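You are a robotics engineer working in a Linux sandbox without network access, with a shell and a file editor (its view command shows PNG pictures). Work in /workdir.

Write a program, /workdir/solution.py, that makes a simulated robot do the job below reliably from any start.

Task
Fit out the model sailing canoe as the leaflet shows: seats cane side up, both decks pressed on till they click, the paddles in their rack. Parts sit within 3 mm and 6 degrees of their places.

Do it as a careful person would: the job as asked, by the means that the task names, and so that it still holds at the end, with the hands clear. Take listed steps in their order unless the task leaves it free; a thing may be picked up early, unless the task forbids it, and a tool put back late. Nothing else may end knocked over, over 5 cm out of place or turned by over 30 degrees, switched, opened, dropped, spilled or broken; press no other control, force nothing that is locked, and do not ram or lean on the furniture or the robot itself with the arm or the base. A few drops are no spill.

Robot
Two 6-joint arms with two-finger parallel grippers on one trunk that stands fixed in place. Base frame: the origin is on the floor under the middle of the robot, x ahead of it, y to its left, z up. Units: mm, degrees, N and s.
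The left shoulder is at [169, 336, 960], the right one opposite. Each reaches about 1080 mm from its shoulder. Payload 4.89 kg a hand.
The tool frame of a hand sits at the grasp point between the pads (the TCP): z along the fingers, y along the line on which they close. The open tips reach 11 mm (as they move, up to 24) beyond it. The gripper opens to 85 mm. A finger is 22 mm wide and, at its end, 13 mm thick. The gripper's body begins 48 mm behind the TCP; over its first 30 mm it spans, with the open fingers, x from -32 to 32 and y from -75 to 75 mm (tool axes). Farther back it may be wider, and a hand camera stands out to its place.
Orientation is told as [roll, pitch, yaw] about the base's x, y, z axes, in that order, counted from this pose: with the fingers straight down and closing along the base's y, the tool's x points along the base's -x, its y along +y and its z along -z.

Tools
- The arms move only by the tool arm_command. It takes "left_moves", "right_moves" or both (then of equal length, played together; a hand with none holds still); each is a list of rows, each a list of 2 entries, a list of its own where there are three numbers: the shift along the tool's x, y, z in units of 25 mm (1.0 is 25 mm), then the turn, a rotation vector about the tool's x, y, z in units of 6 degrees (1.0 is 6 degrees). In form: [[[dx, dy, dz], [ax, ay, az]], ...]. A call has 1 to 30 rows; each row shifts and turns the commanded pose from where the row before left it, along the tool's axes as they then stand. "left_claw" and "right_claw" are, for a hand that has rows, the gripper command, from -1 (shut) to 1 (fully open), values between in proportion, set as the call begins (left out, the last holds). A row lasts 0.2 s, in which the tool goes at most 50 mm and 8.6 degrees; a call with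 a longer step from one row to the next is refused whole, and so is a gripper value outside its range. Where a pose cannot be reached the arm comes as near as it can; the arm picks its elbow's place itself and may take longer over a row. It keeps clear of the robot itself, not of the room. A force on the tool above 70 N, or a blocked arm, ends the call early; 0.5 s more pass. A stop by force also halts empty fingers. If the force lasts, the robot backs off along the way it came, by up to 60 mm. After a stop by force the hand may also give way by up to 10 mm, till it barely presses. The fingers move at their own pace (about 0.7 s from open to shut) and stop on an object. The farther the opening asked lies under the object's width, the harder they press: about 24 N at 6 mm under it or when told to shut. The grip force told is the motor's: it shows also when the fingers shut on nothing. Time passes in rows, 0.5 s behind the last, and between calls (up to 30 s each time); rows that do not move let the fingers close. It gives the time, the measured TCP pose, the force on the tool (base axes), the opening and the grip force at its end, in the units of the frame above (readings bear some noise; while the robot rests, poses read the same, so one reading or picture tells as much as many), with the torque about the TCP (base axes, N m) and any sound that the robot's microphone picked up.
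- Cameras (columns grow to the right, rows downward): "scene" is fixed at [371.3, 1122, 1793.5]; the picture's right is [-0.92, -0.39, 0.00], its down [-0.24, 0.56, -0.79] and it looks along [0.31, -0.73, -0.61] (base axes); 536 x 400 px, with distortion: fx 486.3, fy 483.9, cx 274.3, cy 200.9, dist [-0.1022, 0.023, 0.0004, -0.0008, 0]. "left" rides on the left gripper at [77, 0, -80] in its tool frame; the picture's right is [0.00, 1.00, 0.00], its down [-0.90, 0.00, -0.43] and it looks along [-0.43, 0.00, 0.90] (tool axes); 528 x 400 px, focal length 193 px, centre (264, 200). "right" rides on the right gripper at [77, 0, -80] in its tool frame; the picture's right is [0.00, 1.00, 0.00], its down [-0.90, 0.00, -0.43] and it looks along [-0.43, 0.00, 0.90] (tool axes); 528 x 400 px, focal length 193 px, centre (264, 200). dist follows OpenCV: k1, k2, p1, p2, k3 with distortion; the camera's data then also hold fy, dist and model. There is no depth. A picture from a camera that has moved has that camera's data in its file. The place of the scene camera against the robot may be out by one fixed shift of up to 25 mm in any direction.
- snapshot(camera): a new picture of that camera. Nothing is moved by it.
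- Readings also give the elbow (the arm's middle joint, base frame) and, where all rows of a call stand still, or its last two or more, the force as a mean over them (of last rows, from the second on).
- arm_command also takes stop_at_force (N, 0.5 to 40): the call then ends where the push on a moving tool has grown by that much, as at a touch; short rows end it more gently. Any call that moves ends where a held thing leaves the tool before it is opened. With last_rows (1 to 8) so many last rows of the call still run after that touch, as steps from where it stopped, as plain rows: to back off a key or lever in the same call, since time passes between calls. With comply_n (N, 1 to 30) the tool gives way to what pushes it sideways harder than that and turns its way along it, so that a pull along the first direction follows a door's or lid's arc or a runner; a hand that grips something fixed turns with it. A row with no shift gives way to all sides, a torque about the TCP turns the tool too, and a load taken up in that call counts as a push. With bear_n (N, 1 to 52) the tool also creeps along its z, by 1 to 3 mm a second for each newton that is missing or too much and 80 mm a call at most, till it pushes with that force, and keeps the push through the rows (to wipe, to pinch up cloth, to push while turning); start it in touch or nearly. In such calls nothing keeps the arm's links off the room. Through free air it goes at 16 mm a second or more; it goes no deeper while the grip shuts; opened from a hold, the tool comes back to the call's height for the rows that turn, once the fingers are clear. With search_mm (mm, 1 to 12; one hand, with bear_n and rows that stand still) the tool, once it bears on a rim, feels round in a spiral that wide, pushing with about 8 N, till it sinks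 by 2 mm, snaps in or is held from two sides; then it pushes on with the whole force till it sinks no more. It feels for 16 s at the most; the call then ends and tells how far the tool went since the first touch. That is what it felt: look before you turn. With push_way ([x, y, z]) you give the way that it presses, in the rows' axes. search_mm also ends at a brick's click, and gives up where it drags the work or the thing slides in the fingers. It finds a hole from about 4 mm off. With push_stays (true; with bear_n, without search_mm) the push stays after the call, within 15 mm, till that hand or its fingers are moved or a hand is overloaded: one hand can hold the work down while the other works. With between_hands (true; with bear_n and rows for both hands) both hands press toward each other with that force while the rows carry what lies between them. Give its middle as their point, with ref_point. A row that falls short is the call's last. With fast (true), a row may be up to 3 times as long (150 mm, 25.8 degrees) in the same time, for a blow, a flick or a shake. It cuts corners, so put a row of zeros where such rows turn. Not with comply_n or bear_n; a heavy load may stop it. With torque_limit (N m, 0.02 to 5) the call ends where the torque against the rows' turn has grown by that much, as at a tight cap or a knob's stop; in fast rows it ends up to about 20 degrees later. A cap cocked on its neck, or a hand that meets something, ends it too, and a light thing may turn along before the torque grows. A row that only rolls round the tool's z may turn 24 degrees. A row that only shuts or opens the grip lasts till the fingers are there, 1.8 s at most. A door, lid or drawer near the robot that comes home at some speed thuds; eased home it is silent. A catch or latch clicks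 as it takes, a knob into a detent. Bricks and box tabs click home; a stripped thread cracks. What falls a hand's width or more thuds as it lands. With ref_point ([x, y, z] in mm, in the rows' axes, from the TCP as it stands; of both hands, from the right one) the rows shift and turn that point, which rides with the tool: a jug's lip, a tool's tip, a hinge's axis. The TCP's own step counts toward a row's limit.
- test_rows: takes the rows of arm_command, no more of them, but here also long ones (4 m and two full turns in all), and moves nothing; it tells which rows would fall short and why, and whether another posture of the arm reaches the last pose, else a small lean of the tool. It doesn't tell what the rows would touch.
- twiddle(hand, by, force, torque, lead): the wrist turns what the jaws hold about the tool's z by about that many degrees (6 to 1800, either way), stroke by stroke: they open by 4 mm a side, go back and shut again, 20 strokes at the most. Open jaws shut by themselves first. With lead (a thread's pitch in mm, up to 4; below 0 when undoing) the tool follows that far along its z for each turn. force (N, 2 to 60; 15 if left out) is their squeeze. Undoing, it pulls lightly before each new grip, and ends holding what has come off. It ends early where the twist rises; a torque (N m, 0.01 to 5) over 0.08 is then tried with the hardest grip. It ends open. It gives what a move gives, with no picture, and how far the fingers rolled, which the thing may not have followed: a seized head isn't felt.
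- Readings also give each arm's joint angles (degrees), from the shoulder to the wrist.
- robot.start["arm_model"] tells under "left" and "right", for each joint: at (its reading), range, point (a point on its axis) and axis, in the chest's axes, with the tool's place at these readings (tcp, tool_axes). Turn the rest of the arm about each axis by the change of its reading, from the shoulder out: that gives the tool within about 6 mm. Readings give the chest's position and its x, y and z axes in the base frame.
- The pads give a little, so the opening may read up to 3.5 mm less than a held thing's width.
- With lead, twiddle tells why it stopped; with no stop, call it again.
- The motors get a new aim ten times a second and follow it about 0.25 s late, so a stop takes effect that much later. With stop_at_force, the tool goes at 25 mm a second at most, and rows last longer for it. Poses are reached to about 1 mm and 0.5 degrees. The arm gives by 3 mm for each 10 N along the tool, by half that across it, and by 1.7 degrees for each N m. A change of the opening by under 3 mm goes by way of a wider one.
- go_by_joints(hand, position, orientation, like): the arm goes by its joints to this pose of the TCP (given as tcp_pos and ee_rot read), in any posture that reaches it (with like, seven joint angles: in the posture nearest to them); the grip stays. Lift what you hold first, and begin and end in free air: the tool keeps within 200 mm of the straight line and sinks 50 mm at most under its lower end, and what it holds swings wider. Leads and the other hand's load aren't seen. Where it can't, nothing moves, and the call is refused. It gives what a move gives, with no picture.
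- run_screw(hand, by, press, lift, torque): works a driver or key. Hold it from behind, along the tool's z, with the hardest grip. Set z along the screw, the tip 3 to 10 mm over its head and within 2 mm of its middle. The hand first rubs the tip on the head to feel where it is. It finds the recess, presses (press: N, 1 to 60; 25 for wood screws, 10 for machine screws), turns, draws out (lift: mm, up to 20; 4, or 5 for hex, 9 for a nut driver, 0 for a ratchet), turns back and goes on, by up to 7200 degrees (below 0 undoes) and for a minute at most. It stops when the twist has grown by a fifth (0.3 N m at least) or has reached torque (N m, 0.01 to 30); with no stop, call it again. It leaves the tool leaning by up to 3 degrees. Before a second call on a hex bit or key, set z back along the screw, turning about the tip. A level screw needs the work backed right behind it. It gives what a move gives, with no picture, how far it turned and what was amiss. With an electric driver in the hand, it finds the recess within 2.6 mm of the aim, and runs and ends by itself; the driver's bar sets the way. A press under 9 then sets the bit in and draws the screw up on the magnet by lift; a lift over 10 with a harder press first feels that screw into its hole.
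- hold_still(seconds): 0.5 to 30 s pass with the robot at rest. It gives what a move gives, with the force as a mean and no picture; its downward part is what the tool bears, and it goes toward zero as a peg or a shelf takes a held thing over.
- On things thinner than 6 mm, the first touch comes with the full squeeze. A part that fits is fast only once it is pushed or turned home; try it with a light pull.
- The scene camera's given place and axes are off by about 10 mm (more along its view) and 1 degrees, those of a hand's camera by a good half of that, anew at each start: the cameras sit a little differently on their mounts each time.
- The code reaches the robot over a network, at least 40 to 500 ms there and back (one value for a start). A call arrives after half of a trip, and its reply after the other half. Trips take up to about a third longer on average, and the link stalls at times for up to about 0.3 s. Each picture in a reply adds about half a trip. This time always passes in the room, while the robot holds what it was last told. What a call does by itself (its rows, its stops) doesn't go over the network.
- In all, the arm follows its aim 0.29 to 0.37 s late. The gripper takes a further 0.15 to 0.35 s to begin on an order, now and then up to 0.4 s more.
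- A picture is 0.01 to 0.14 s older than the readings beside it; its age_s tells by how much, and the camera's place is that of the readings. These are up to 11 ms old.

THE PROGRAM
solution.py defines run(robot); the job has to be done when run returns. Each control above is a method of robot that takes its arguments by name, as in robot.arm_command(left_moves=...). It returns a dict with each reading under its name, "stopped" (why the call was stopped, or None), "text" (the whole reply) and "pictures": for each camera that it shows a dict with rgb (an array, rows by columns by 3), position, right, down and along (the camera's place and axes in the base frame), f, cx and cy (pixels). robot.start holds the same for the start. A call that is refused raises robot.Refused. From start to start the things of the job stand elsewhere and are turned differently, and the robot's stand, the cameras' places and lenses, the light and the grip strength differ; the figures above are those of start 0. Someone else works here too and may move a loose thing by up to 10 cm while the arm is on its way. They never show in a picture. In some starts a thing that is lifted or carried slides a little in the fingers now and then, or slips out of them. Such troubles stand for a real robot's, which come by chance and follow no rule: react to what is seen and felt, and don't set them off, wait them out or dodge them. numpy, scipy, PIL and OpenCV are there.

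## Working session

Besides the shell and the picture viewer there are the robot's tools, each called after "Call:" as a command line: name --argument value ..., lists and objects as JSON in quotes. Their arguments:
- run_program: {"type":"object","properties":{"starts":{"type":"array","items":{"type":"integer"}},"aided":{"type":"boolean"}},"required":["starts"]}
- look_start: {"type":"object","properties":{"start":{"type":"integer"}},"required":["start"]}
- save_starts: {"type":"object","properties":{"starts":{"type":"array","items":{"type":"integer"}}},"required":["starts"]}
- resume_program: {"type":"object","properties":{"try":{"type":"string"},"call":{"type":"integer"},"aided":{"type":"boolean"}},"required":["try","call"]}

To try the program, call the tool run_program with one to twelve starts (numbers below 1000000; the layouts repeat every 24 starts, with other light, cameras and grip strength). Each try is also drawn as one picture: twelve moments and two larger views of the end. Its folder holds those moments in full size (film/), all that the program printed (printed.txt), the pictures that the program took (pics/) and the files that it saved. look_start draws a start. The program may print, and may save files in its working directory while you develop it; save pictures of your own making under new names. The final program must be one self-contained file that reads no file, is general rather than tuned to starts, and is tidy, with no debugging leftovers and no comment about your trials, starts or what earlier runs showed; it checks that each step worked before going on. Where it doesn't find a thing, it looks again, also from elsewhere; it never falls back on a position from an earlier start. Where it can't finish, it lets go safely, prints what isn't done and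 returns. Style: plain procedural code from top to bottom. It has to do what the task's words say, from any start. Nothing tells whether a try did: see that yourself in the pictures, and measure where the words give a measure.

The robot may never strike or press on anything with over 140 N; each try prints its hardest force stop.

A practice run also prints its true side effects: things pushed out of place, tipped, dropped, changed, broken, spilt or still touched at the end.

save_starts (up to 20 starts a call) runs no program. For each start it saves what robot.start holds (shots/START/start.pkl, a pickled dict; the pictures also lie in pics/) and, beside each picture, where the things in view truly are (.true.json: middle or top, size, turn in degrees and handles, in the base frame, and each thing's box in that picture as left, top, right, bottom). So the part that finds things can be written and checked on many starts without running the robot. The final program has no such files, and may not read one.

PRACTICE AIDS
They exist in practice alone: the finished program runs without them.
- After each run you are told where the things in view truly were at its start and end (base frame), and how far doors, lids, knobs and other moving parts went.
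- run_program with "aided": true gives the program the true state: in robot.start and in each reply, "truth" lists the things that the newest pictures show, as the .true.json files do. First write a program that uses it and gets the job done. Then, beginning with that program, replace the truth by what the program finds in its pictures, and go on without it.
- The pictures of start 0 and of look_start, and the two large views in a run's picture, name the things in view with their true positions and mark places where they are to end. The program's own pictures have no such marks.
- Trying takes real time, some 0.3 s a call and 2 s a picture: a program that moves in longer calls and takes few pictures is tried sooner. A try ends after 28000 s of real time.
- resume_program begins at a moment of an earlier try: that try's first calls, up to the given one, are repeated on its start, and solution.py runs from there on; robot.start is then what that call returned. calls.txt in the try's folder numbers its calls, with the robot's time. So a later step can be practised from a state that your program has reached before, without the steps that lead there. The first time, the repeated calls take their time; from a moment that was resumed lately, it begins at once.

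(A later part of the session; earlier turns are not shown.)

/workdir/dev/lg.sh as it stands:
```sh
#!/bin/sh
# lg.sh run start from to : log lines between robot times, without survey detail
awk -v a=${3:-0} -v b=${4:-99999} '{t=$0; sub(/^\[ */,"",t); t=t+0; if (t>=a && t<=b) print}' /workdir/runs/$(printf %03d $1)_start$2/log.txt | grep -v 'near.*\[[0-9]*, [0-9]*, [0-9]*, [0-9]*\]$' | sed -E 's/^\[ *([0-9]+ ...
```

```bash
cd /workdir && export W=150; dev/lg.sh 19 31 170 330| grep -v " aim ";echo;  dev/lg.sh 19 31 560 | grep -v " aim \|hull True"; echo; dev/lg.sh 19 34 160 260 | grep -v " aim "; echo; dev/lg.sh 19 25 1090 | grep -v " aim \|hull True"
```

```text
171 p22] grip floor board change [ 0. -0.1 -0.1 -0. -0.1 -0.1] met 0.65 col 0.06 gap 25.9
178 p22] bear 3 {} off [ 0.1 0.3 11.8 -0.3 -0.1 -0. ] F [-0.23, -0.1, 2.61] 
183 p22] ! right ['bear_n', 'search_mm'] ['the right tool went since the first touch: [-0.6, 1.1, -10.8]', 'stopped in row 5 (right hand): it sank and
183 p22] bear 5 {'search_mm': 2} off [-0.5 1.3 0.8 0.6 0.1 -0.2] F [-0.29, -0.11, 3.12] 
188 p22] insert
198 p24] seated floor board [-0.9 -0. 0.4 -0.5 -0. -0.2] met 0.67 col 0.65 [22, 23]
198 p24] ===== floor board 233 MB
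215 p26] near short seat [843.9 403.2 744.3] hd -147 tilt 12 moved 2.0/179.7 met 0.71 col 0.95 [24, 25]
215 p26] plan short seat None
215 p26] plan short seat ('right', 'cost 0.4 w 26 open 38', ([844.6, 397.9, 766.5, 17.1, -4.2, 31.7]), 'to', ([695. , 71.3, 836.3, 0.5, -13.2, 0. ]))
215 p26] plan short seat ('left', 'cost 2.6 w 63 open 75', ([845.2, 400.8, 761.3, 0.6, -0.5, -57.1]), 'to', ([878.5, -39.4, 760.9, -6. , -10.4, -30. ]
238 p28] grip short seat change [10.6 -0.5 1. -0.1 44.5 -1.1] met 0.64 col 0.25 gap 62.7
238 p28] take short seat gap 62.7
238 p28] ** travel failed left [873.6 -36.5 816.1] [844.8 399.9 793. ]
267 p28] ! left ['stop_at_force'] ["stopped in row 17 (left hand): the force on the tool changed by as much as was asked; the commanded pose now lies 
280 p30] near short seat [866.9 145.3 768.4] hd -132 tilt 0 moved 7.9/24.4 met 0.66 col 0.76 [28, 29]
280 p30] plan short seat ('left', 'cost 2.3 w 26 open 38', ([868.1, 146.9, 792.5, -8.9, 7.7, 47.9]), 'to', ([699.1, 71.3, 837.7, 0.4, 10.8, 0.1]))
300 p32] grip short seat change [ 1.2 0.3 -0.2 -0. -0.3 -0.1] met 0.68 col 0.45 gap 26.0
300 p32] take short seat gap 26.0
305 p33] grip short seat change [-0.1 -0.1 -0. 0. -0. -0.1] met 0.64 col 0.35 gap 26.0
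308 p34] grip short seat change [-0.2 -0. -0.1 0. -0. -0. ] met 0.63 col 0.31 gap 26.0
318 p34] bear 3 {} off [ 0.2 -0.3 0.5 -0.4 0.1 0.1] F [-0.23, 0.13, 1.51] 
323 p34] insert

561 p58] bear 4 {} off [-1.4 0.3 2.4 0. -0.2 -0.1] F [-0.61, 0.06, 3.73] 
566 p59] grip long seat change [0. 0. 0.1 0. 0.1 0. ] met 0.56 col 0.08 gap 26.0
569 p60] grip long seat change [-0.2 0.1 -0. -0. 0. 0. ] met 0.63 col 0.06 gap 26.0
577 p60] bear 3 {} off [0.2 0.5 5.7 0.2 0.4 0.1] F [-0.84, 0.44, 2.6] 
584 p60] ! right ['bear_n', 'search_mm'] ['the right tool went since the first touch: [-1.5, 0.3, -3.5]', 'stopped in row 5 (right hand): it sank and 
584 p60] bear 5 {'search_mm': 2} off [-1.2 0.8 2.1 0.2 -0.9 0.2] F [-1.33, 0.65, 4.49] 
587 p60] bear 4 {} off [-1. 1. 2.1 0.1 -0.9 0.2] F [-0.41, 0.16, 3.9] 
606 p60] ** insert failed
620 p62] near long seat [876.1 -42.5 743.2] hd 121 tilt 0 moved 4.3/3.6 met 0.57 col 0.79 [60, 61]
620 p62] plan long seat ('left', 'cost 0.8 w 26 open 38', ([875. , -40.7, 766. , -10.4, -6.3, -59.3]), 'to', ([695.2, -98.7, 834.9, 0.5, -13.2, 0. ]))
646 p64] grip long seat change [-0.1 -0.3 -0.5 0.1 -0.9 -0.1] met 0.66 col 0.57 gap 26.1
646 p64] take long seat gap 26.1
651 p65] grip long seat change [-0. 0. -0. 0. 0. 0.] met 0.57 col -0.02 gap 26.1
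654 p66] grip long seat change [ 0.2 -0. 0. 0. -0. -0. ] met 0.59 col -0.01 gap 26.1
664 p66] bear 3 {} off [ 0.5 -0.4 4.9 -0.3 -0.2 0.2] F [-0.42, 0.33, 2.62] 
672 p66] ! left ['bear_n', 'search_mm'] ['the left tool went since the first touch: [-1.1, 1.5, -4.6]', 'stopped in row 5 (left hand): it sank and bea
672 p66] bear 5 {'search_mm': 2} off [-0.4 1.3 0.1 0.7 0.7 0. ] F [-0.17, -0.44, 4.66] 
678 p66] insert
685 p68] seated long seat [-0. 0.5 1.6 -0. 1.7 0.2] met 0.67 col 0.87 [66, 67]
685 p68] ===== long seat 233 MB
698 p70] near mast thwart [817. 289.8 751.7] hd -163 tilt 17 moved 2.9/0.8 met 0.64 col 0.85 [68, 69]
698 p70] plan mast thwart ('left', 'cost 0.8 w 20 open 32', ([809.2, 288.4, 770.5, 5.8, -28.1, 17.2]), 'to', ([ 695.3, -158.7, 831.8, 0.5, -13.2, 0. ]
716 p72] grip mast thwart change [-0.5 -0.2 -0.3 -0.1 -1.4 -0.4] met 0.65 col 0.69 gap 20.4
716 p72] take mast thwart gap 20.4
723 p73] grip mast thwart change [-0.2 -0. -0.1 -0. -0.1 -0. ] met 0.67 col 0.63 gap 20.4
727 p74] grip mast thwart change [-0.2 0. -0.1 -0. -0.1 -0. ] met 0.42 col 0.52 gap 20.4
736 p74] bear 3 {} off [ 0. 0.5 5.4 -0.1 -0.2 -0. ] F [-0.28, 0.19, 2.46] 
745 p74] ! left ['bear_n', 'search_mm'] ['the left tool went since the first touch: [0.0, 0.0, -4.7]', 'stopped in row 5 (left hand): it sank and bear
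745 p74] bear 5 {'search_mm': 2} off [0.3 0.2 0.6 0.2 1. 0.6] F [0.17, 0.52, 4.66] 
751 p74] insert
758 p76] seated mast thwart [-0. -0.3 1.7 -0. 2.4 0.7] met 0.52 col 0.60 [74, 75]
758 p76] ===== mast thwart 233 MB
778 p78] near bow deck [1013.7 -439.3 738.7] hd -120 tilt 1 moved 2.5/0.8 met 0.50 col 0.69 [76, 77]
778 p78] plan bow deck ('right', 'cost 1.3 w 16 open 28', ([1009.1, -440.1, 775.2, 5.6, -23.7, 15. ]), 'to', ([ 694. , -221. , 848.6, 17.5, -18.1, 45.
795 p80] grip bow deck change [-0.6 -0. -0.7 -0.3 0.2 -0.3] met 0.59 col 0.31 gap 15.7
795 p80] take bow deck gap 15.7
802 p81] grip bow deck change [-0. -0.1 -0.1 0. 0. -0. ] met 0.45 col 0.14 gap 15.7
805 p82] grip bow deck change [ 0.1 -0. -0. -0. -0. -0. ] met 0.56 col 0.26 gap 15.7
818 p82] ! right ['bear_n'] ['heard: snap'] gap 15.7 [694.3, -220.3, 849.0]
818 p82] bear 3 {} off [ 0.2 0.6 0.7 0.1 -0. -0.1] F [0.32, 1.12, 1.57] click
824 p82] insert
832 p84] seated bow deck [-0. 0. 0.4 -1. 0.4 0.4] met 0.56 col 0.66 [82, 83]
832 p84] ===== bow deck 233 MB
848 p86] near stern deck [698.7 291.7 740.2] hd 72 tilt 0 moved 0.8/0.2 met 0.78 col 0.73 [84, 85]
848 p86] plan stern deck ('left', 'cost 0.1 w 16 open 28', ([698.6, 292. , 774.4, -0.5, -0.1, 71.7]), 'to', ([696.7, 136.2, 849.2, 0.5, -1.2, 90.1]))
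863 p88] grip stern deck change [ 0. 0.7 -0.3 -0.8 -0.4 1.3] met 0.45 col 0.43 gap 16.1
863 p88] take stern deck gap 16.1
868 p89] grip stern deck change [-0. 0.1 -0.1 -0. -0. 0.1] met 0.46 col 0.36 gap 16.1
871 p90] grip stern deck change [-0. 0. -0.1 -0. -0. 0. ] met 0.48 col 0.42 gap 16.1
878 p90] bear 3 {} off [ 0.2 0.6 0.2 -0.1 0. -0.2] F [0.28, 0.59, 1.2] 
879 p90] ! left ['bear_n', 'search_mm'] ['the left tool went since the first touch: [0.5, 0.4, -1.0]', 'heard: snap', 'stopped in row 5 (left hand): i
879 p90] bear 5 {'search_mm': 2} off [ 0.8 0.9 -0.7 -0.1 0.4 -0.1] F [0.66, 1.29, 3.49] click
885 p90] insert
892 p92] seated stern deck [ 0.1 0. -1.1 -1.1 1.7 -1.6] met 0.73 col 0.63 [90, 91]
892 p92] ===== stern deck 233 MB
917 p94] near aft paddle [ 889.3 -366.3 746. ] hd 1 tilt 2 moved 1.2/0.8 met 0.62 col 0.16 [92, 93]
958 p102] survey: missing []
995 p105] near aft paddle [ 889.9 -366.5 745.2] hd 1 tilt 2 moved 1.2/1.1 met 0.56 col 0.27 [102, 103, 104]
1035 p113] survey: missing []
1083 p117] ** FAILED aft paddle 233 MB

174 p22] bear 3 {} off [0.3 0.3 0.3 0.2 0.2 0.4] F [-0.09, 0.22, 0.91] 
179 p22] insert
187 p24] seated floor board [ 0.9 -0. -0.6 0.3 -0. -0. ] met 0.78 col 0.87 [22, 23]
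187 p24] ===== floor board 233 MB
201 p26] near short seat [680.9 375.5 788. ] hd -68 tilt 0 moved 43.2/1.6 met 0.12 col -0.30 [24, 25]
234 p34] hull True (([698.9, 59.7, 741. ]), (-0.02)) [([-3.4, 0.2, -6.2, -0.6, 0.4, 0.4]), ([-4.3, 4.8, 1.3, -0.1, 0.3, -0.1])]
234 p34] survey: missing []

1093 p135] insert
1102 p137] seated bow deck [-0.1 0. -0.3 1.1 -2.1 2.4] met 0.40 col 0.66 [135, 136]
1102 p137] ===== bow deck 233 MB
1116 p139] near stern deck [699.7 199. 739.8] hd -101 tilt 1 moved 0.2/0.2 met 0.87 col 0.79 [137, 138]
1116 p139] plan stern deck ('left', 'cost 0.1 w 16 open 28', ([ 699.9, 199.5, 773.9, -0.8, 0.4, -101.3]), 'to', ([700.4, 81.7, 848.1, -0.1, -0. , 88.2
1136 p141] grip stern deck change [ 0.5 -0.3 0.1 0. 0.1 0.1] met 0.85 col 0.42 gap 15.8
1136 p141] take stern deck gap 15.8
1146 p142] grip stern deck change [ 0. -0.1 0. 0. 0. -0. ] met 0.78 col 0.34 gap 15.8
1149 p143] grip stern deck change [ 0. 0.1 0. -0. 0. 0. ] met 0.75 col 0.20 gap 15.8
1154 p143] ! left ['bear_n'] ['heard: snap'] gap 15.8 [700.5, 81.3, 848.1]
1154 p143] bear 3 {} off [ 0.5 -0. -0.4 0.3 0.1 0.2] F [-0.89, 1.89, 1.34] click
1159 p143] insert
1165 p145] seated stern deck [ 0.1 0. -0.6 -0.7 -0.1 0.1] met 0.80 col 0.64 [143, 144]
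1165 p145] ===== stern deck 233 MB
1188 p147] near aft paddle [ 925.6 -357.8 745.9] hd 4 tilt 2 moved 0.8/1.0 met 0.56 col 0.20 [145, 146]
1222 p155] survey: missing []
1258 p158] near aft paddle [ 925.6 -357.5 745.8] hd 4 tilt 2 moved 0.6/1.1 met 0.66 col 0.32 [155, 156, 157]
1258 p158] plan aft paddle ('right', 'cost 0.2 w 8 open 20', ([ 924. , -351.6, 888.7, -1.6, -11.8, 4.2]), 'to', ([780.3, 12.2, 903.6, 11.9, -0.4, 88.2
1271 p160] grip aft paddle change [-0.9 0.2 0.1 -0.1 -0.3 0.3] met 0.76 col 0.52 gap 7.7
1271 p160] take aft paddle gap 7.7
1277 p161] grip aft paddle change [ 0.1 0.6 -0. -0.1 0. 0.1] met 0.78 col 0.41 gap 7.7
1280 p162] grip aft paddle change [-0. 0.1 0. -0. -0. 0. ] met 0.81 col 0.48 gap 7.7
1289 p162] bear 3 {} off [-0.3 -0.1 0.3 0. -0.2 -0.1] F [-0.02, -0.07, 0.79] 
1294 p162] insert
1310 p164] seated aft paddle [-0. 0. 1.2 -1.1 -2.3 0.6] met 0.66 col 0.59 [162, 163]
1310 p164] ===== aft paddle 233 MB
1326 p166] near fore paddle [ 923.5 -316.9 745.5] hd 5 tilt 3 moved 0.6/1.1 met 0.60 col 0.24 [164, 165]
1361 p174] survey: missing []
1392 p177] near fore paddle [ 923.6 -316.7 745.7] hd 5 tilt 3 moved 0.5/0.7 met 0.62 col 0.33 [174, 175, 176]
1426 p185] survey: missing []
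1468 p189] ** FAILED fore paddle 233 MB
```

```bash
cd /workdir; ls; wc -l src/*.py; cat build.sh; cat src/a_geometry.py src/b_models.py
```

```text
__pycache__
build.sh
data
dev
pics
runs
shots
show_truth.py
solution.py
src
start0
tab.py
  187 src/a_geometry.py
  157 src/b_models.py
  289 src/c_vision.py
  249 src/d_arms.py
  255 src/e_finding.py
  148 src/f_planning.py
  180 src/g_job.py
 1465 total
#!/bin/sh
cd /workdir
cat src/[a-y]_*.py > solution.py
[ "$1" = dev ] && cat dev/wrap.py >> solution.py
[ -n "$2" ] && cat "$2" >> solution.py
python3 -m py_compile solution.py && wc -l solution.py
"""Fits out the model sailing canoe, in the order of its leaflet.

Every thing on the table has a small model made of convex solids. The hand cameras find each
model by its colours and then fit its edges; a planner picks grips and paths that the arms can
reach and that touch nothing. Lengths are in mm, angles in degrees, poses are 4 x 4 matrices.
"""
import functools
import itertools

import cv2
import numpy as np
from scipy.spatial import ConvexHull, cKDTree
from scipy.spatial.transform import Rotation


# ---------------------------------------------------------------- poses

def shift(x=0.0, y=0.0, z=0.0):
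    pose = np.eye(4)
    pose[:3, 3] = x, y, z
    return pose


def spin(vector):
    pose = np.eye(4)
    pose[:3, :3] = Rotation.from_rotvec(np.radians(vector)).as_matrix()
    return pose


def turn(axis, degrees):
    return spin(np.eye(3)["xyz".index(axis)] * degrees)


def inverse(pose):
    return np.linalg.inv(pose)


def moved(pose, points):
    return np.asarray(points, float) @ pose[:3, :3].T + pose[:3, 3]


def rotation_vector(matrix):
    return Rotation.from_matrix(matrix[:3, :3]).as_rotvec(degrees=True)


def nudged(pose, step):
    """The pose shifted by step[:3] and turned about its own origin by step[3:], in base axes."""
    result = spin(step[3:]) @ pose
    result[:3, 3] = pose[:3, 3] + step[:3]
    return result


def difference(pose, other):
    """The step that takes other to pose."""
    return np.r_[pose[:3, 3] - other[:3, 3], rotation_vector(pose[:3, :3] @ other[:3, :3].T)]


def apart(pose, other):
    """Distance and angle between two poses."""
    step = difference(pose, other)
    return np.linalg.norm(step[:3]), np.linalg.norm(step[3:])


def heading(pose):
    return np.degrees(np.arctan2(pose[1, 0], pose[0, 0]))


def unit(vectors):
    return vectors / np.maximum(np.linalg.norm(vectors, axis=-1, keepdims=True), 1e-9)


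# ---------------------------------------------------------------- models

def box(xs, ys, zs):
    return np.array(list(itertools.product(xs, ys, zs)), float)


def prism(outline, zs):
    return np.array([(x, y, z) for x, y in outline for z in zs], float)


def circle(x, y, radius, sides=16):
    angles = (np.arange(sides) + 0.5) * 2 * np.pi / sides
    return np.c_[x + radius * np.cos(angles), y + radius * np.sin(angles)]


def rectangle(x0, x1, y0, y1):
    return np.array([(x0, y0), (x1, y0), (x1, y1), (x0, y1)], float)


def spaced(start, end, step):
    count = max(1, int(round(np.linalg.norm(end - start) / step)))
    return start + (np.arange(count)[:, None] + 0.5) / count * (end - start)


def thinned(points, cell):
    return points[np.unique((points / cell).round(), axis=0, return_index=True)[1]]


def line(points, z, paint, closed=True, rim=False):
    """Edges of a level patch whose paint lies left of the points; a rim counts only as an outline."""
    points = np.c_[points, np.full(len(points), z)]
    ends = np.roll(points, -1, 0) if closed else points[1:]
    up = np.array([0.0, 0.0, 1.0])
    return [(a, b, up, unit(np.cross(b - a, up)) if rim else up, paint, "round" if rim else "patch")
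            for a, b in zip(points, ends)]


def model(solids, lines=(), rough=(), step=3.0, bevel=0.0):
    """Samples faces and edges of convex solids, given as (corners, paint); rough ones give no edges."""
    planes, faces, edges, frame = [], [], list(lines), []
    for number, (corners, paint) in enumerate([*solids, *rough]):
        hull = ConvexHull(corners)
        planes.append(np.unique(hull.equations.round(6), axis=0))
        for index, triangle in enumerate(hull.simplices):
            a, b, c = corners[triangle]
            normal = hull.equations[index, :3]
            area = np.linalg.norm(np.cross(b - a, c - a)) / 2
            count = int(np.ceil(area / step ** 2))
            mix = (0.3 + np.outer(np.arange(count), [0.754878, 0.569840])) % 1
            mix = np.where(mix.sum(1, keepdims=True) > 1, 1 - mix, mix)
            faces += [(*point, *normal, area / count, PAINTS.index(paint)) for point in a + mix @ [b - a, c - a]]
            for side, neighbour in enumerate(hull.neighbors[index]):
                other = hull.equations[neighbour, :3]
                if neighbour > index and normal @ other < 0.9999:
                    start, end = corners[np.delete(triangle, side)]
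                    if np.cross(end - start, normal) @ other < 0:
                        start, end = end, start
                    frame += [start, end, *spaced(start, end, step)]
                    if number < len(solids):
                        edges.append((start, end, normal, other, paint, "sharp" if normal @ other < 0.7 else "round"))
    samples = np.array([(*point, *unit(end - start), *left, *right, PAINTS.index(paint), EDGE_KINDS.index(kind), number)
                        for number, (start, end, left, right, paint, kind) in enumerate(edges)
                        for point in spaced(start, end, 0.7 * step)]).reshape(-1, 15)
    faces, frame, pieces = np.array(faces), np.array(frame), [corners for corners, _ in [*solids, *rough]]
    shape = {"planes": np.vstack(planes), "firsts": np.cumsum([0] + [len(p) for p in planes[:-1]]),
             "corners": np.vstack(pieces), "bevel": bevel,
             "solids": np.split(np.arange(sum(map(len, pieces))), np.cumsum([len(p) for p in pieces[:-1]]))}
    faces = faces[depth_in(shape, faces[:, :3] + 0.2 * faces[:, 3:6]) < 0]
    over, left, right = (depth_in(shape, samples[:, :3] + 0.3 * (a * samples[:, 6:9] + b * samples[:, 9:12])) > 0.1
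                         for a, b in ((1, 1), (1, -1), (-1, 1)))
    drawn = samples[:, 14] < len(lines)
    shape["edges"] = samples[drawn | ~(over | left | right) | over & (left != right)]
    shape["faces"] = faces[faces[:, 7] > 0]
    cloud = np.vstack([frame, faces[:, :3]])
    shape["cloud"], shape["coarse cloud"] = thinned(cloud, 0.6 * step), thinned(cloud, 5.0)
    shape["middle"] = (cloud.min(0) + cloud.max(0)) / 2
    shape["radius"] = np.linalg.norm(cloud - shape["middle"], axis=1).max()
    pick_samples(shape)
    return shape


def pick_samples(shape, count=110):
    """A few faces, evenly by area, and a few edges: enough to score a pose by colour."""
    area = np.cumsum(shape["faces"][:, 6])
    shape["few faces"] = shape["faces"][np.searchsorted(area, (np.arange(count) + 0.5) / count * area[-1])]
    edges = shape["edges"][shape["edges"][:, 13] < 2]
    edges = edges[~hidden_by(shape, np.eye(4), np.array([0, 0, -9000.0]), halo_of(edges))]
    shape["few edges"] = edges[np.linspace(0, len(edges) - 1, count).astype(int)]


def halo_of(edges):
    """Points a little outside the edges."""
    return edges[:, :3] + 3.5 * unit(edges[:, 6:9] + edges[:, 9:12])


def depth_in(shape, points):
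    """How deep each point lies in the shape; negative outside it."""
    heights = points @ shape["planes"][:, :3].T + shape["planes"][:, 3]
    return -np.maximum.reduceat(heights, shape["firsts"], axis=1).min(1)


def hidden_by(shape, pose, eye, points):
    """Which points the shape hides from the eye."""
    back = inverse(pose)
    points, eye = moved(back, points), moved(back, eye)
    near = np.linalg.norm(np.cross(unit(points - eye), shape["middle"] - eye), axis=1) < shape["radius"]
    normals, offsets = shape["planes"][:, :3], shape["planes"][:, 3] + 0.25
    at_point, at_eye = points[near] @ normals.T + offsets, normals @ eye + offsets
    crossing = at_point / np.where(np.abs(at_point - at_eye) < 1e-9, 1e-9, at_point - at_eye)
    enter = np.where(at_point > 0, np.where(at_eye > 0, 2.0, crossing), 0.0)
    leave = np.where((at_eye > 0) & (at_point <= 0), crossing, 1.0)
    hidden = np.zeros(len(points), bool)
    hidden[near] = (np.maximum.reduceat(enter, shape["firsts"], axis=1)
                    < np.minimum.reduceat(leave, shape["firsts"], axis=1)).any(1)
    return hidden


# ---------------------------------------------------------------- the kit

PAINTS = [None, "table", "tan", "brown", "brass", "blue", "ash", "cedar", "white", "red", "dark"]
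EDGE_KINDS = ["sharp", "round", "patch"]
TABLE_HEIGHT = 740.0
WORK_AREA = np.array([(560, -800), (1250, 700)])
GUNWALE = 74.0


def beam(y):
    """Half the hull's width at the gunwale, y from its middle."""
    return 46.0 * (1 - (np.abs(y) / 228.2) ** 2.4)


def hull_model():
    """Origin on the table under the hull's middle; x points to the rack, y to the stern."""
    rough, lines = [], []
    section = [(0.0, 39.5), (0.5, 39.5), (0.78, 43.0), (0.94, 54.0), (1.0, 70.0)]
    for side, y0 in itertools.product((-1, 1), range(-150, 150, 50)):
        for (f0, z0), (f1, z1) in zip(section, section[1:]):
            rough.append((np.array([(side * (f * (beam(y) - 2.3) + out * f), y, z - out * (1.01 - f))
                                    for y in (y0, y0 + 50) for f, z in ((f0, z0), (f1, z1)) for out in (0, 3.5)]), "cedar"))
        rough.append((prism([(side * (beam(y) + out), y) for y in (y0, y0 + 50) for out in (-2.2, 2)], (70, GUNWALE)), "brown"))
    for end in (-1, 1):
        ys = end * np.linspace(150, 209, 6)
        rough.append((prism([(side * (beam(y) - 2.4), y) for y in ys for side in (-1, 1)], (72, GUNWALE)), "tan"))
        rough.append((prism([(side * (beam(y) + 2), y) for y in ys for side in (-1, 1)], (48, GUNWALE - 0.1)), "brown"))
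        rough.append((box((-4.5, 4.5), (end * 167, end * 187), (GUNWALE, 78.5)), "tan"))
        rough.append((np.array([(x, end * y, z) for x in (-4, 4) for y, z in ((210, 50), (210, 76), (228, 98), (237, 95), (228, 60))]), "brown"))
        rough.append((prism(circle(0, end * 55, 2.2, 6), (39.5, 50)), "brass"))
        plate = [(-end * (beam(y) - 2.4), y) for y in ys[::-1]] + [(end * (beam(y) - 2.4), y) for y in ys]
        lines += line(np.array(plate), GUNWALE, "tan", closed=False)
        ys = end * np.linspace(-210, 210, 29)
        lines += line(np.c_[end * (beam(ys) + 2), ys], GUNWALE, "brown", closed=False, rim=True)
    for y in (48, 112):
        lines += line(rectangle(79.5, 84.5, y - 12.5, y + 12.5), 35.5, "dark")
    lines += line(circle(0, -118, 5.0, 8)[::-1], 49.2, "tan")
    for xs, ys, zs, paint in (((-9.8, 9.8), (-127.8, -108.2), (39.5, 49.2), "tan"),
                              ((-47.7, 96.7), (-149.6, 149.6), (0, 17.0), "white")):
        rough.append((box(xs, ys, zs), paint))
        lines += line(rectangle(*xs, *ys), zs[1], paint, rim=True)
    shape = model([(box((73.3, 90.7), (20.4, 139.6), (17.0, 35.5)), "brown")], lines, rough, step=4.0)
    faces = shape["faces"][shape["faces"][:, 5] > 0.5]
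    shape["faces"] = faces[~hidden_by(shape, np.eye(4), np.array([0, 0, 900.0]), faces[:, :3])]
    pick_samples(shape, 250)
    pockets = [(box((side * x, side * beam(y)), (y - half, y + half), (60, GUNWALE)), "cedar") for side in (-1, 1)
               for x, y, half in ((26, 112, 16.5), (38, 0, 10.5), (34.5, -58, 16.5), (24.5, -118, 13.5))]
    shape["cloud"] = np.vstack([shape["cloud"], model(pockets, step=4.0)["cloud"]])
    return shape


def plank_model(length, width, thickness, paint, bevel, holes=(), radius=0.0):
    """Origin in the middle; x runs along it."""
    solid = box((-length / 2, length / 2), (-width / 2, width / 2), (-thickness / 2, thickness / 2))
    lines = [edge for x in holes for edge in line(circle(x, 0, radius, 8)[::-1], thickness / 2, paint)]
    return model([(solid, paint)], lines, step=2.5, bevel=bevel)


def deck_model(knob):
    """Origin under the knob; x points to the narrow end."""
    outline = [(y - 177, side * (beam(y) + 2)) for y in (151, 179, 207) for side in (-1, 1)]
    return model([(prism(outline, (0.2, 7.9)), "brown"), (prism(circle(0, 0, knob), (7.9, 24)), "brass")],
                 step=2.5, bevel=1.3)


def paddle_model():
    """Origin at the blade's end; the blade is wide along x."""
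    blade = np.vstack([box((-12, 12), (-2, 2), (0, 42)), box((-3, 3), (-2, 2), (64, 64))])
    return model([(blade, "ash"), (prism(circle(0, 0, 3, 12), (64, 120)), "ash"),
                  (box((-9, 9), (-4, 4), (120, 131)), "ash")], step=2.5, bevel=0.8)


def mast_model():
    """Origin at the foot; the sail points along x."""
    boom = prism(circle(-69, 0, 2.5, 8), (4, 104)) @ turn("y", 90)[:3, :3].T
    sail = np.array([(x, y, z) for x, z in ((4, 72), (102, 72), (4, 167)) for y in (-0.4, 0.4)])
    return model([(prism(circle(0, 0, 4, 12), (0, 190)), "tan"), (boom, "tan")], rough=[(sail, None)], step=3.0)


def pennant_model():
    """Origin at the foot; the flag points along x."""
    flag = np.array([(x, y, z) for x, z in ((3, 41), (34, 51), (3, 61)) for y in (-0.4, 0.4)])
    return model([(prism(circle(0, 0, 3, 12), (0, 75)), "tan"), (flag, "red")], step=2.0)


def rest_model():
    rails = [(box((-140, 140), (y - 3, y + 3), (6, 16)), "blue") for y in (-24, 24)]
    return model([(box((-140, 140), (-40, 40), (1, 6)), "blue"), *rails], step=4.0)


def block_model():
    return model([(box((-110, 110), (-30, 30), (0, 22)), "blue")], step=4.0)


def leaflet_model():
    """A tent card; its printed side faces -x."""
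    front, whole = (np.array([(x, y, z) for x, z in section for y in (-210, 210)]) for section in
                    (((-96, 0), (57, 265), (58, 263), (-94, 0)), ((-93, 0), (58, 262), (96, 0))))
    shape = model([(front, "white")], rough=[(whole, None)], step=10.0)
    shape["faces"] = shape["faces"][shape["faces"][:, 3] < 0]
    pick_samples(shape)
    return shape


def gripper_boxes(gap):
    """Middles and half sizes of the boxes that make up a hand, in its tool frame."""
    tip, inner = finger_tip(gap), gap / 2
    outer = min(inner + 44, 76)
    sided = [(11, inner, inner + 7, tip - 37.5, tip), (11, inner, inner + 13.5, tip - 37.5, tip - 6),
             (19.5, inner, inner + 14, tip - 60, tip - 38), (13.5, inner, inner + 22, tip - 60, tip - 37),
             (13.5, inner, inner + 32, tip - 60, tip - 44), (15, inner, outer, tip - 80, tip - 54),
             (19.5, 20, max(outer, 68), -95, tip - 72)]
    spans = [(-x, x, *sorted((side * y0, side * y1)), z0, z1) for x, y0, y1, z0, z1 in sided for side in (-1, 1)]
    spans += [(-32, 32, -40, 40, -103, -48), (-56, -32, -19, 19, -120, -83), (38, 99, -15, 15, -120, -83),
              (-40, 40, -40, 40, -200, -103)]
    spans = np.array(spans, float).reshape(-1, 3, 2)
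    return spans.mean(2), (spans[..., 1] - spans[..., 0]) / 2


def finger_tip(gap):
    """How far the finger tips reach beyond the TCP."""
    return float(np.interp(gap, [0, 14, 25, 34, 42, 64, 85], [24.2, 24.2, 23.8, 23.1, 22.1, 17.8, 10.6]))


def build_shapes():
    paddle = paddle_model()
    return {"hull": hull_model(), "rest": rest_model(), "block": block_model(), "leaflet": leaflet_model(),
            "floor board": plank_model(149.6, 25.7, 9, "tan", 0.6, (-55, 55), 3.15),
            "short seat": plank_model(62.7, 25.9, 8, "tan", 1.3), "long seat": plank_model(79, 25.9, 8, "tan", 1.3),
            "yoke": plank_model(85.7, 14, 8, "brown", 1.5), "mast thwart": plank_model(61, 20, 8, "brown", 1.2, (0,), 5.2),
            "bow deck": deck_model(7.5), "stern deck": deck_model(8.0),
            "fore paddle": paddle, "aft paddle": paddle, "mast": mast_model(), "pennant": pennant_model()}


# How the tall parts stand in their block.
IN_BLOCK = {"mast": shift(-45, 0, 6) @ turn("z", 180) @ turn("y", 3.6),
            "fore paddle": shift(0, 0, 6) @ turn("z", 90) @ turn("x", -2),
            "aft paddle": shift(41, 0, 6) @ turn("z", 90) @ turn("x", -2),
            "pennant": shift(85.5, 0, 6) @ turn("y", 2.3)}


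# Each part in the leaflet's order: what it goes on, its pose there, and how far it sinks in.
PLACES = {"floor board": ("hull", shift(0, 0, 44) @ turn("z", 90), 10.5),
          "short seat": ("hull", shift(0, 112, 73), 5.0),
          "yoke": ("hull", shift(0, 0, 73), 5.0),
          "long seat": ("hull", shift(0, -58, 73), 5.0),
          "mast thwart": ("hull", shift(0, -118, 73), 5.0),
          "bow deck": ("hull", shift(0, -177, GUNWALE) @ turn("z", -90), 4.5),
          "stern deck": ("hull", shift(0, 177, GUNWALE) @ turn("z", 90), 4.5),
          "aft paddle": ("hull", shift(82, 112, 20.5) @ turn("z", 90), 15.0),
          "fore paddle": ("hull", shift(82, 48, 20.5) @ turn("z", 90), 15.0),
          "mast": ("hull", shift(0, -118, 40) @ turn("z", 90), 37.0),
          "pennant": ("stern deck", shift(0, 0, 10), 14.0)}
PLANKS = ["floor board", "long seat", "short seat", "yoke", "mast thwart"]
DECKS = ["bow deck", "stern deck"]
PADDLES = ["fore paddle", "aft paddle"]
```

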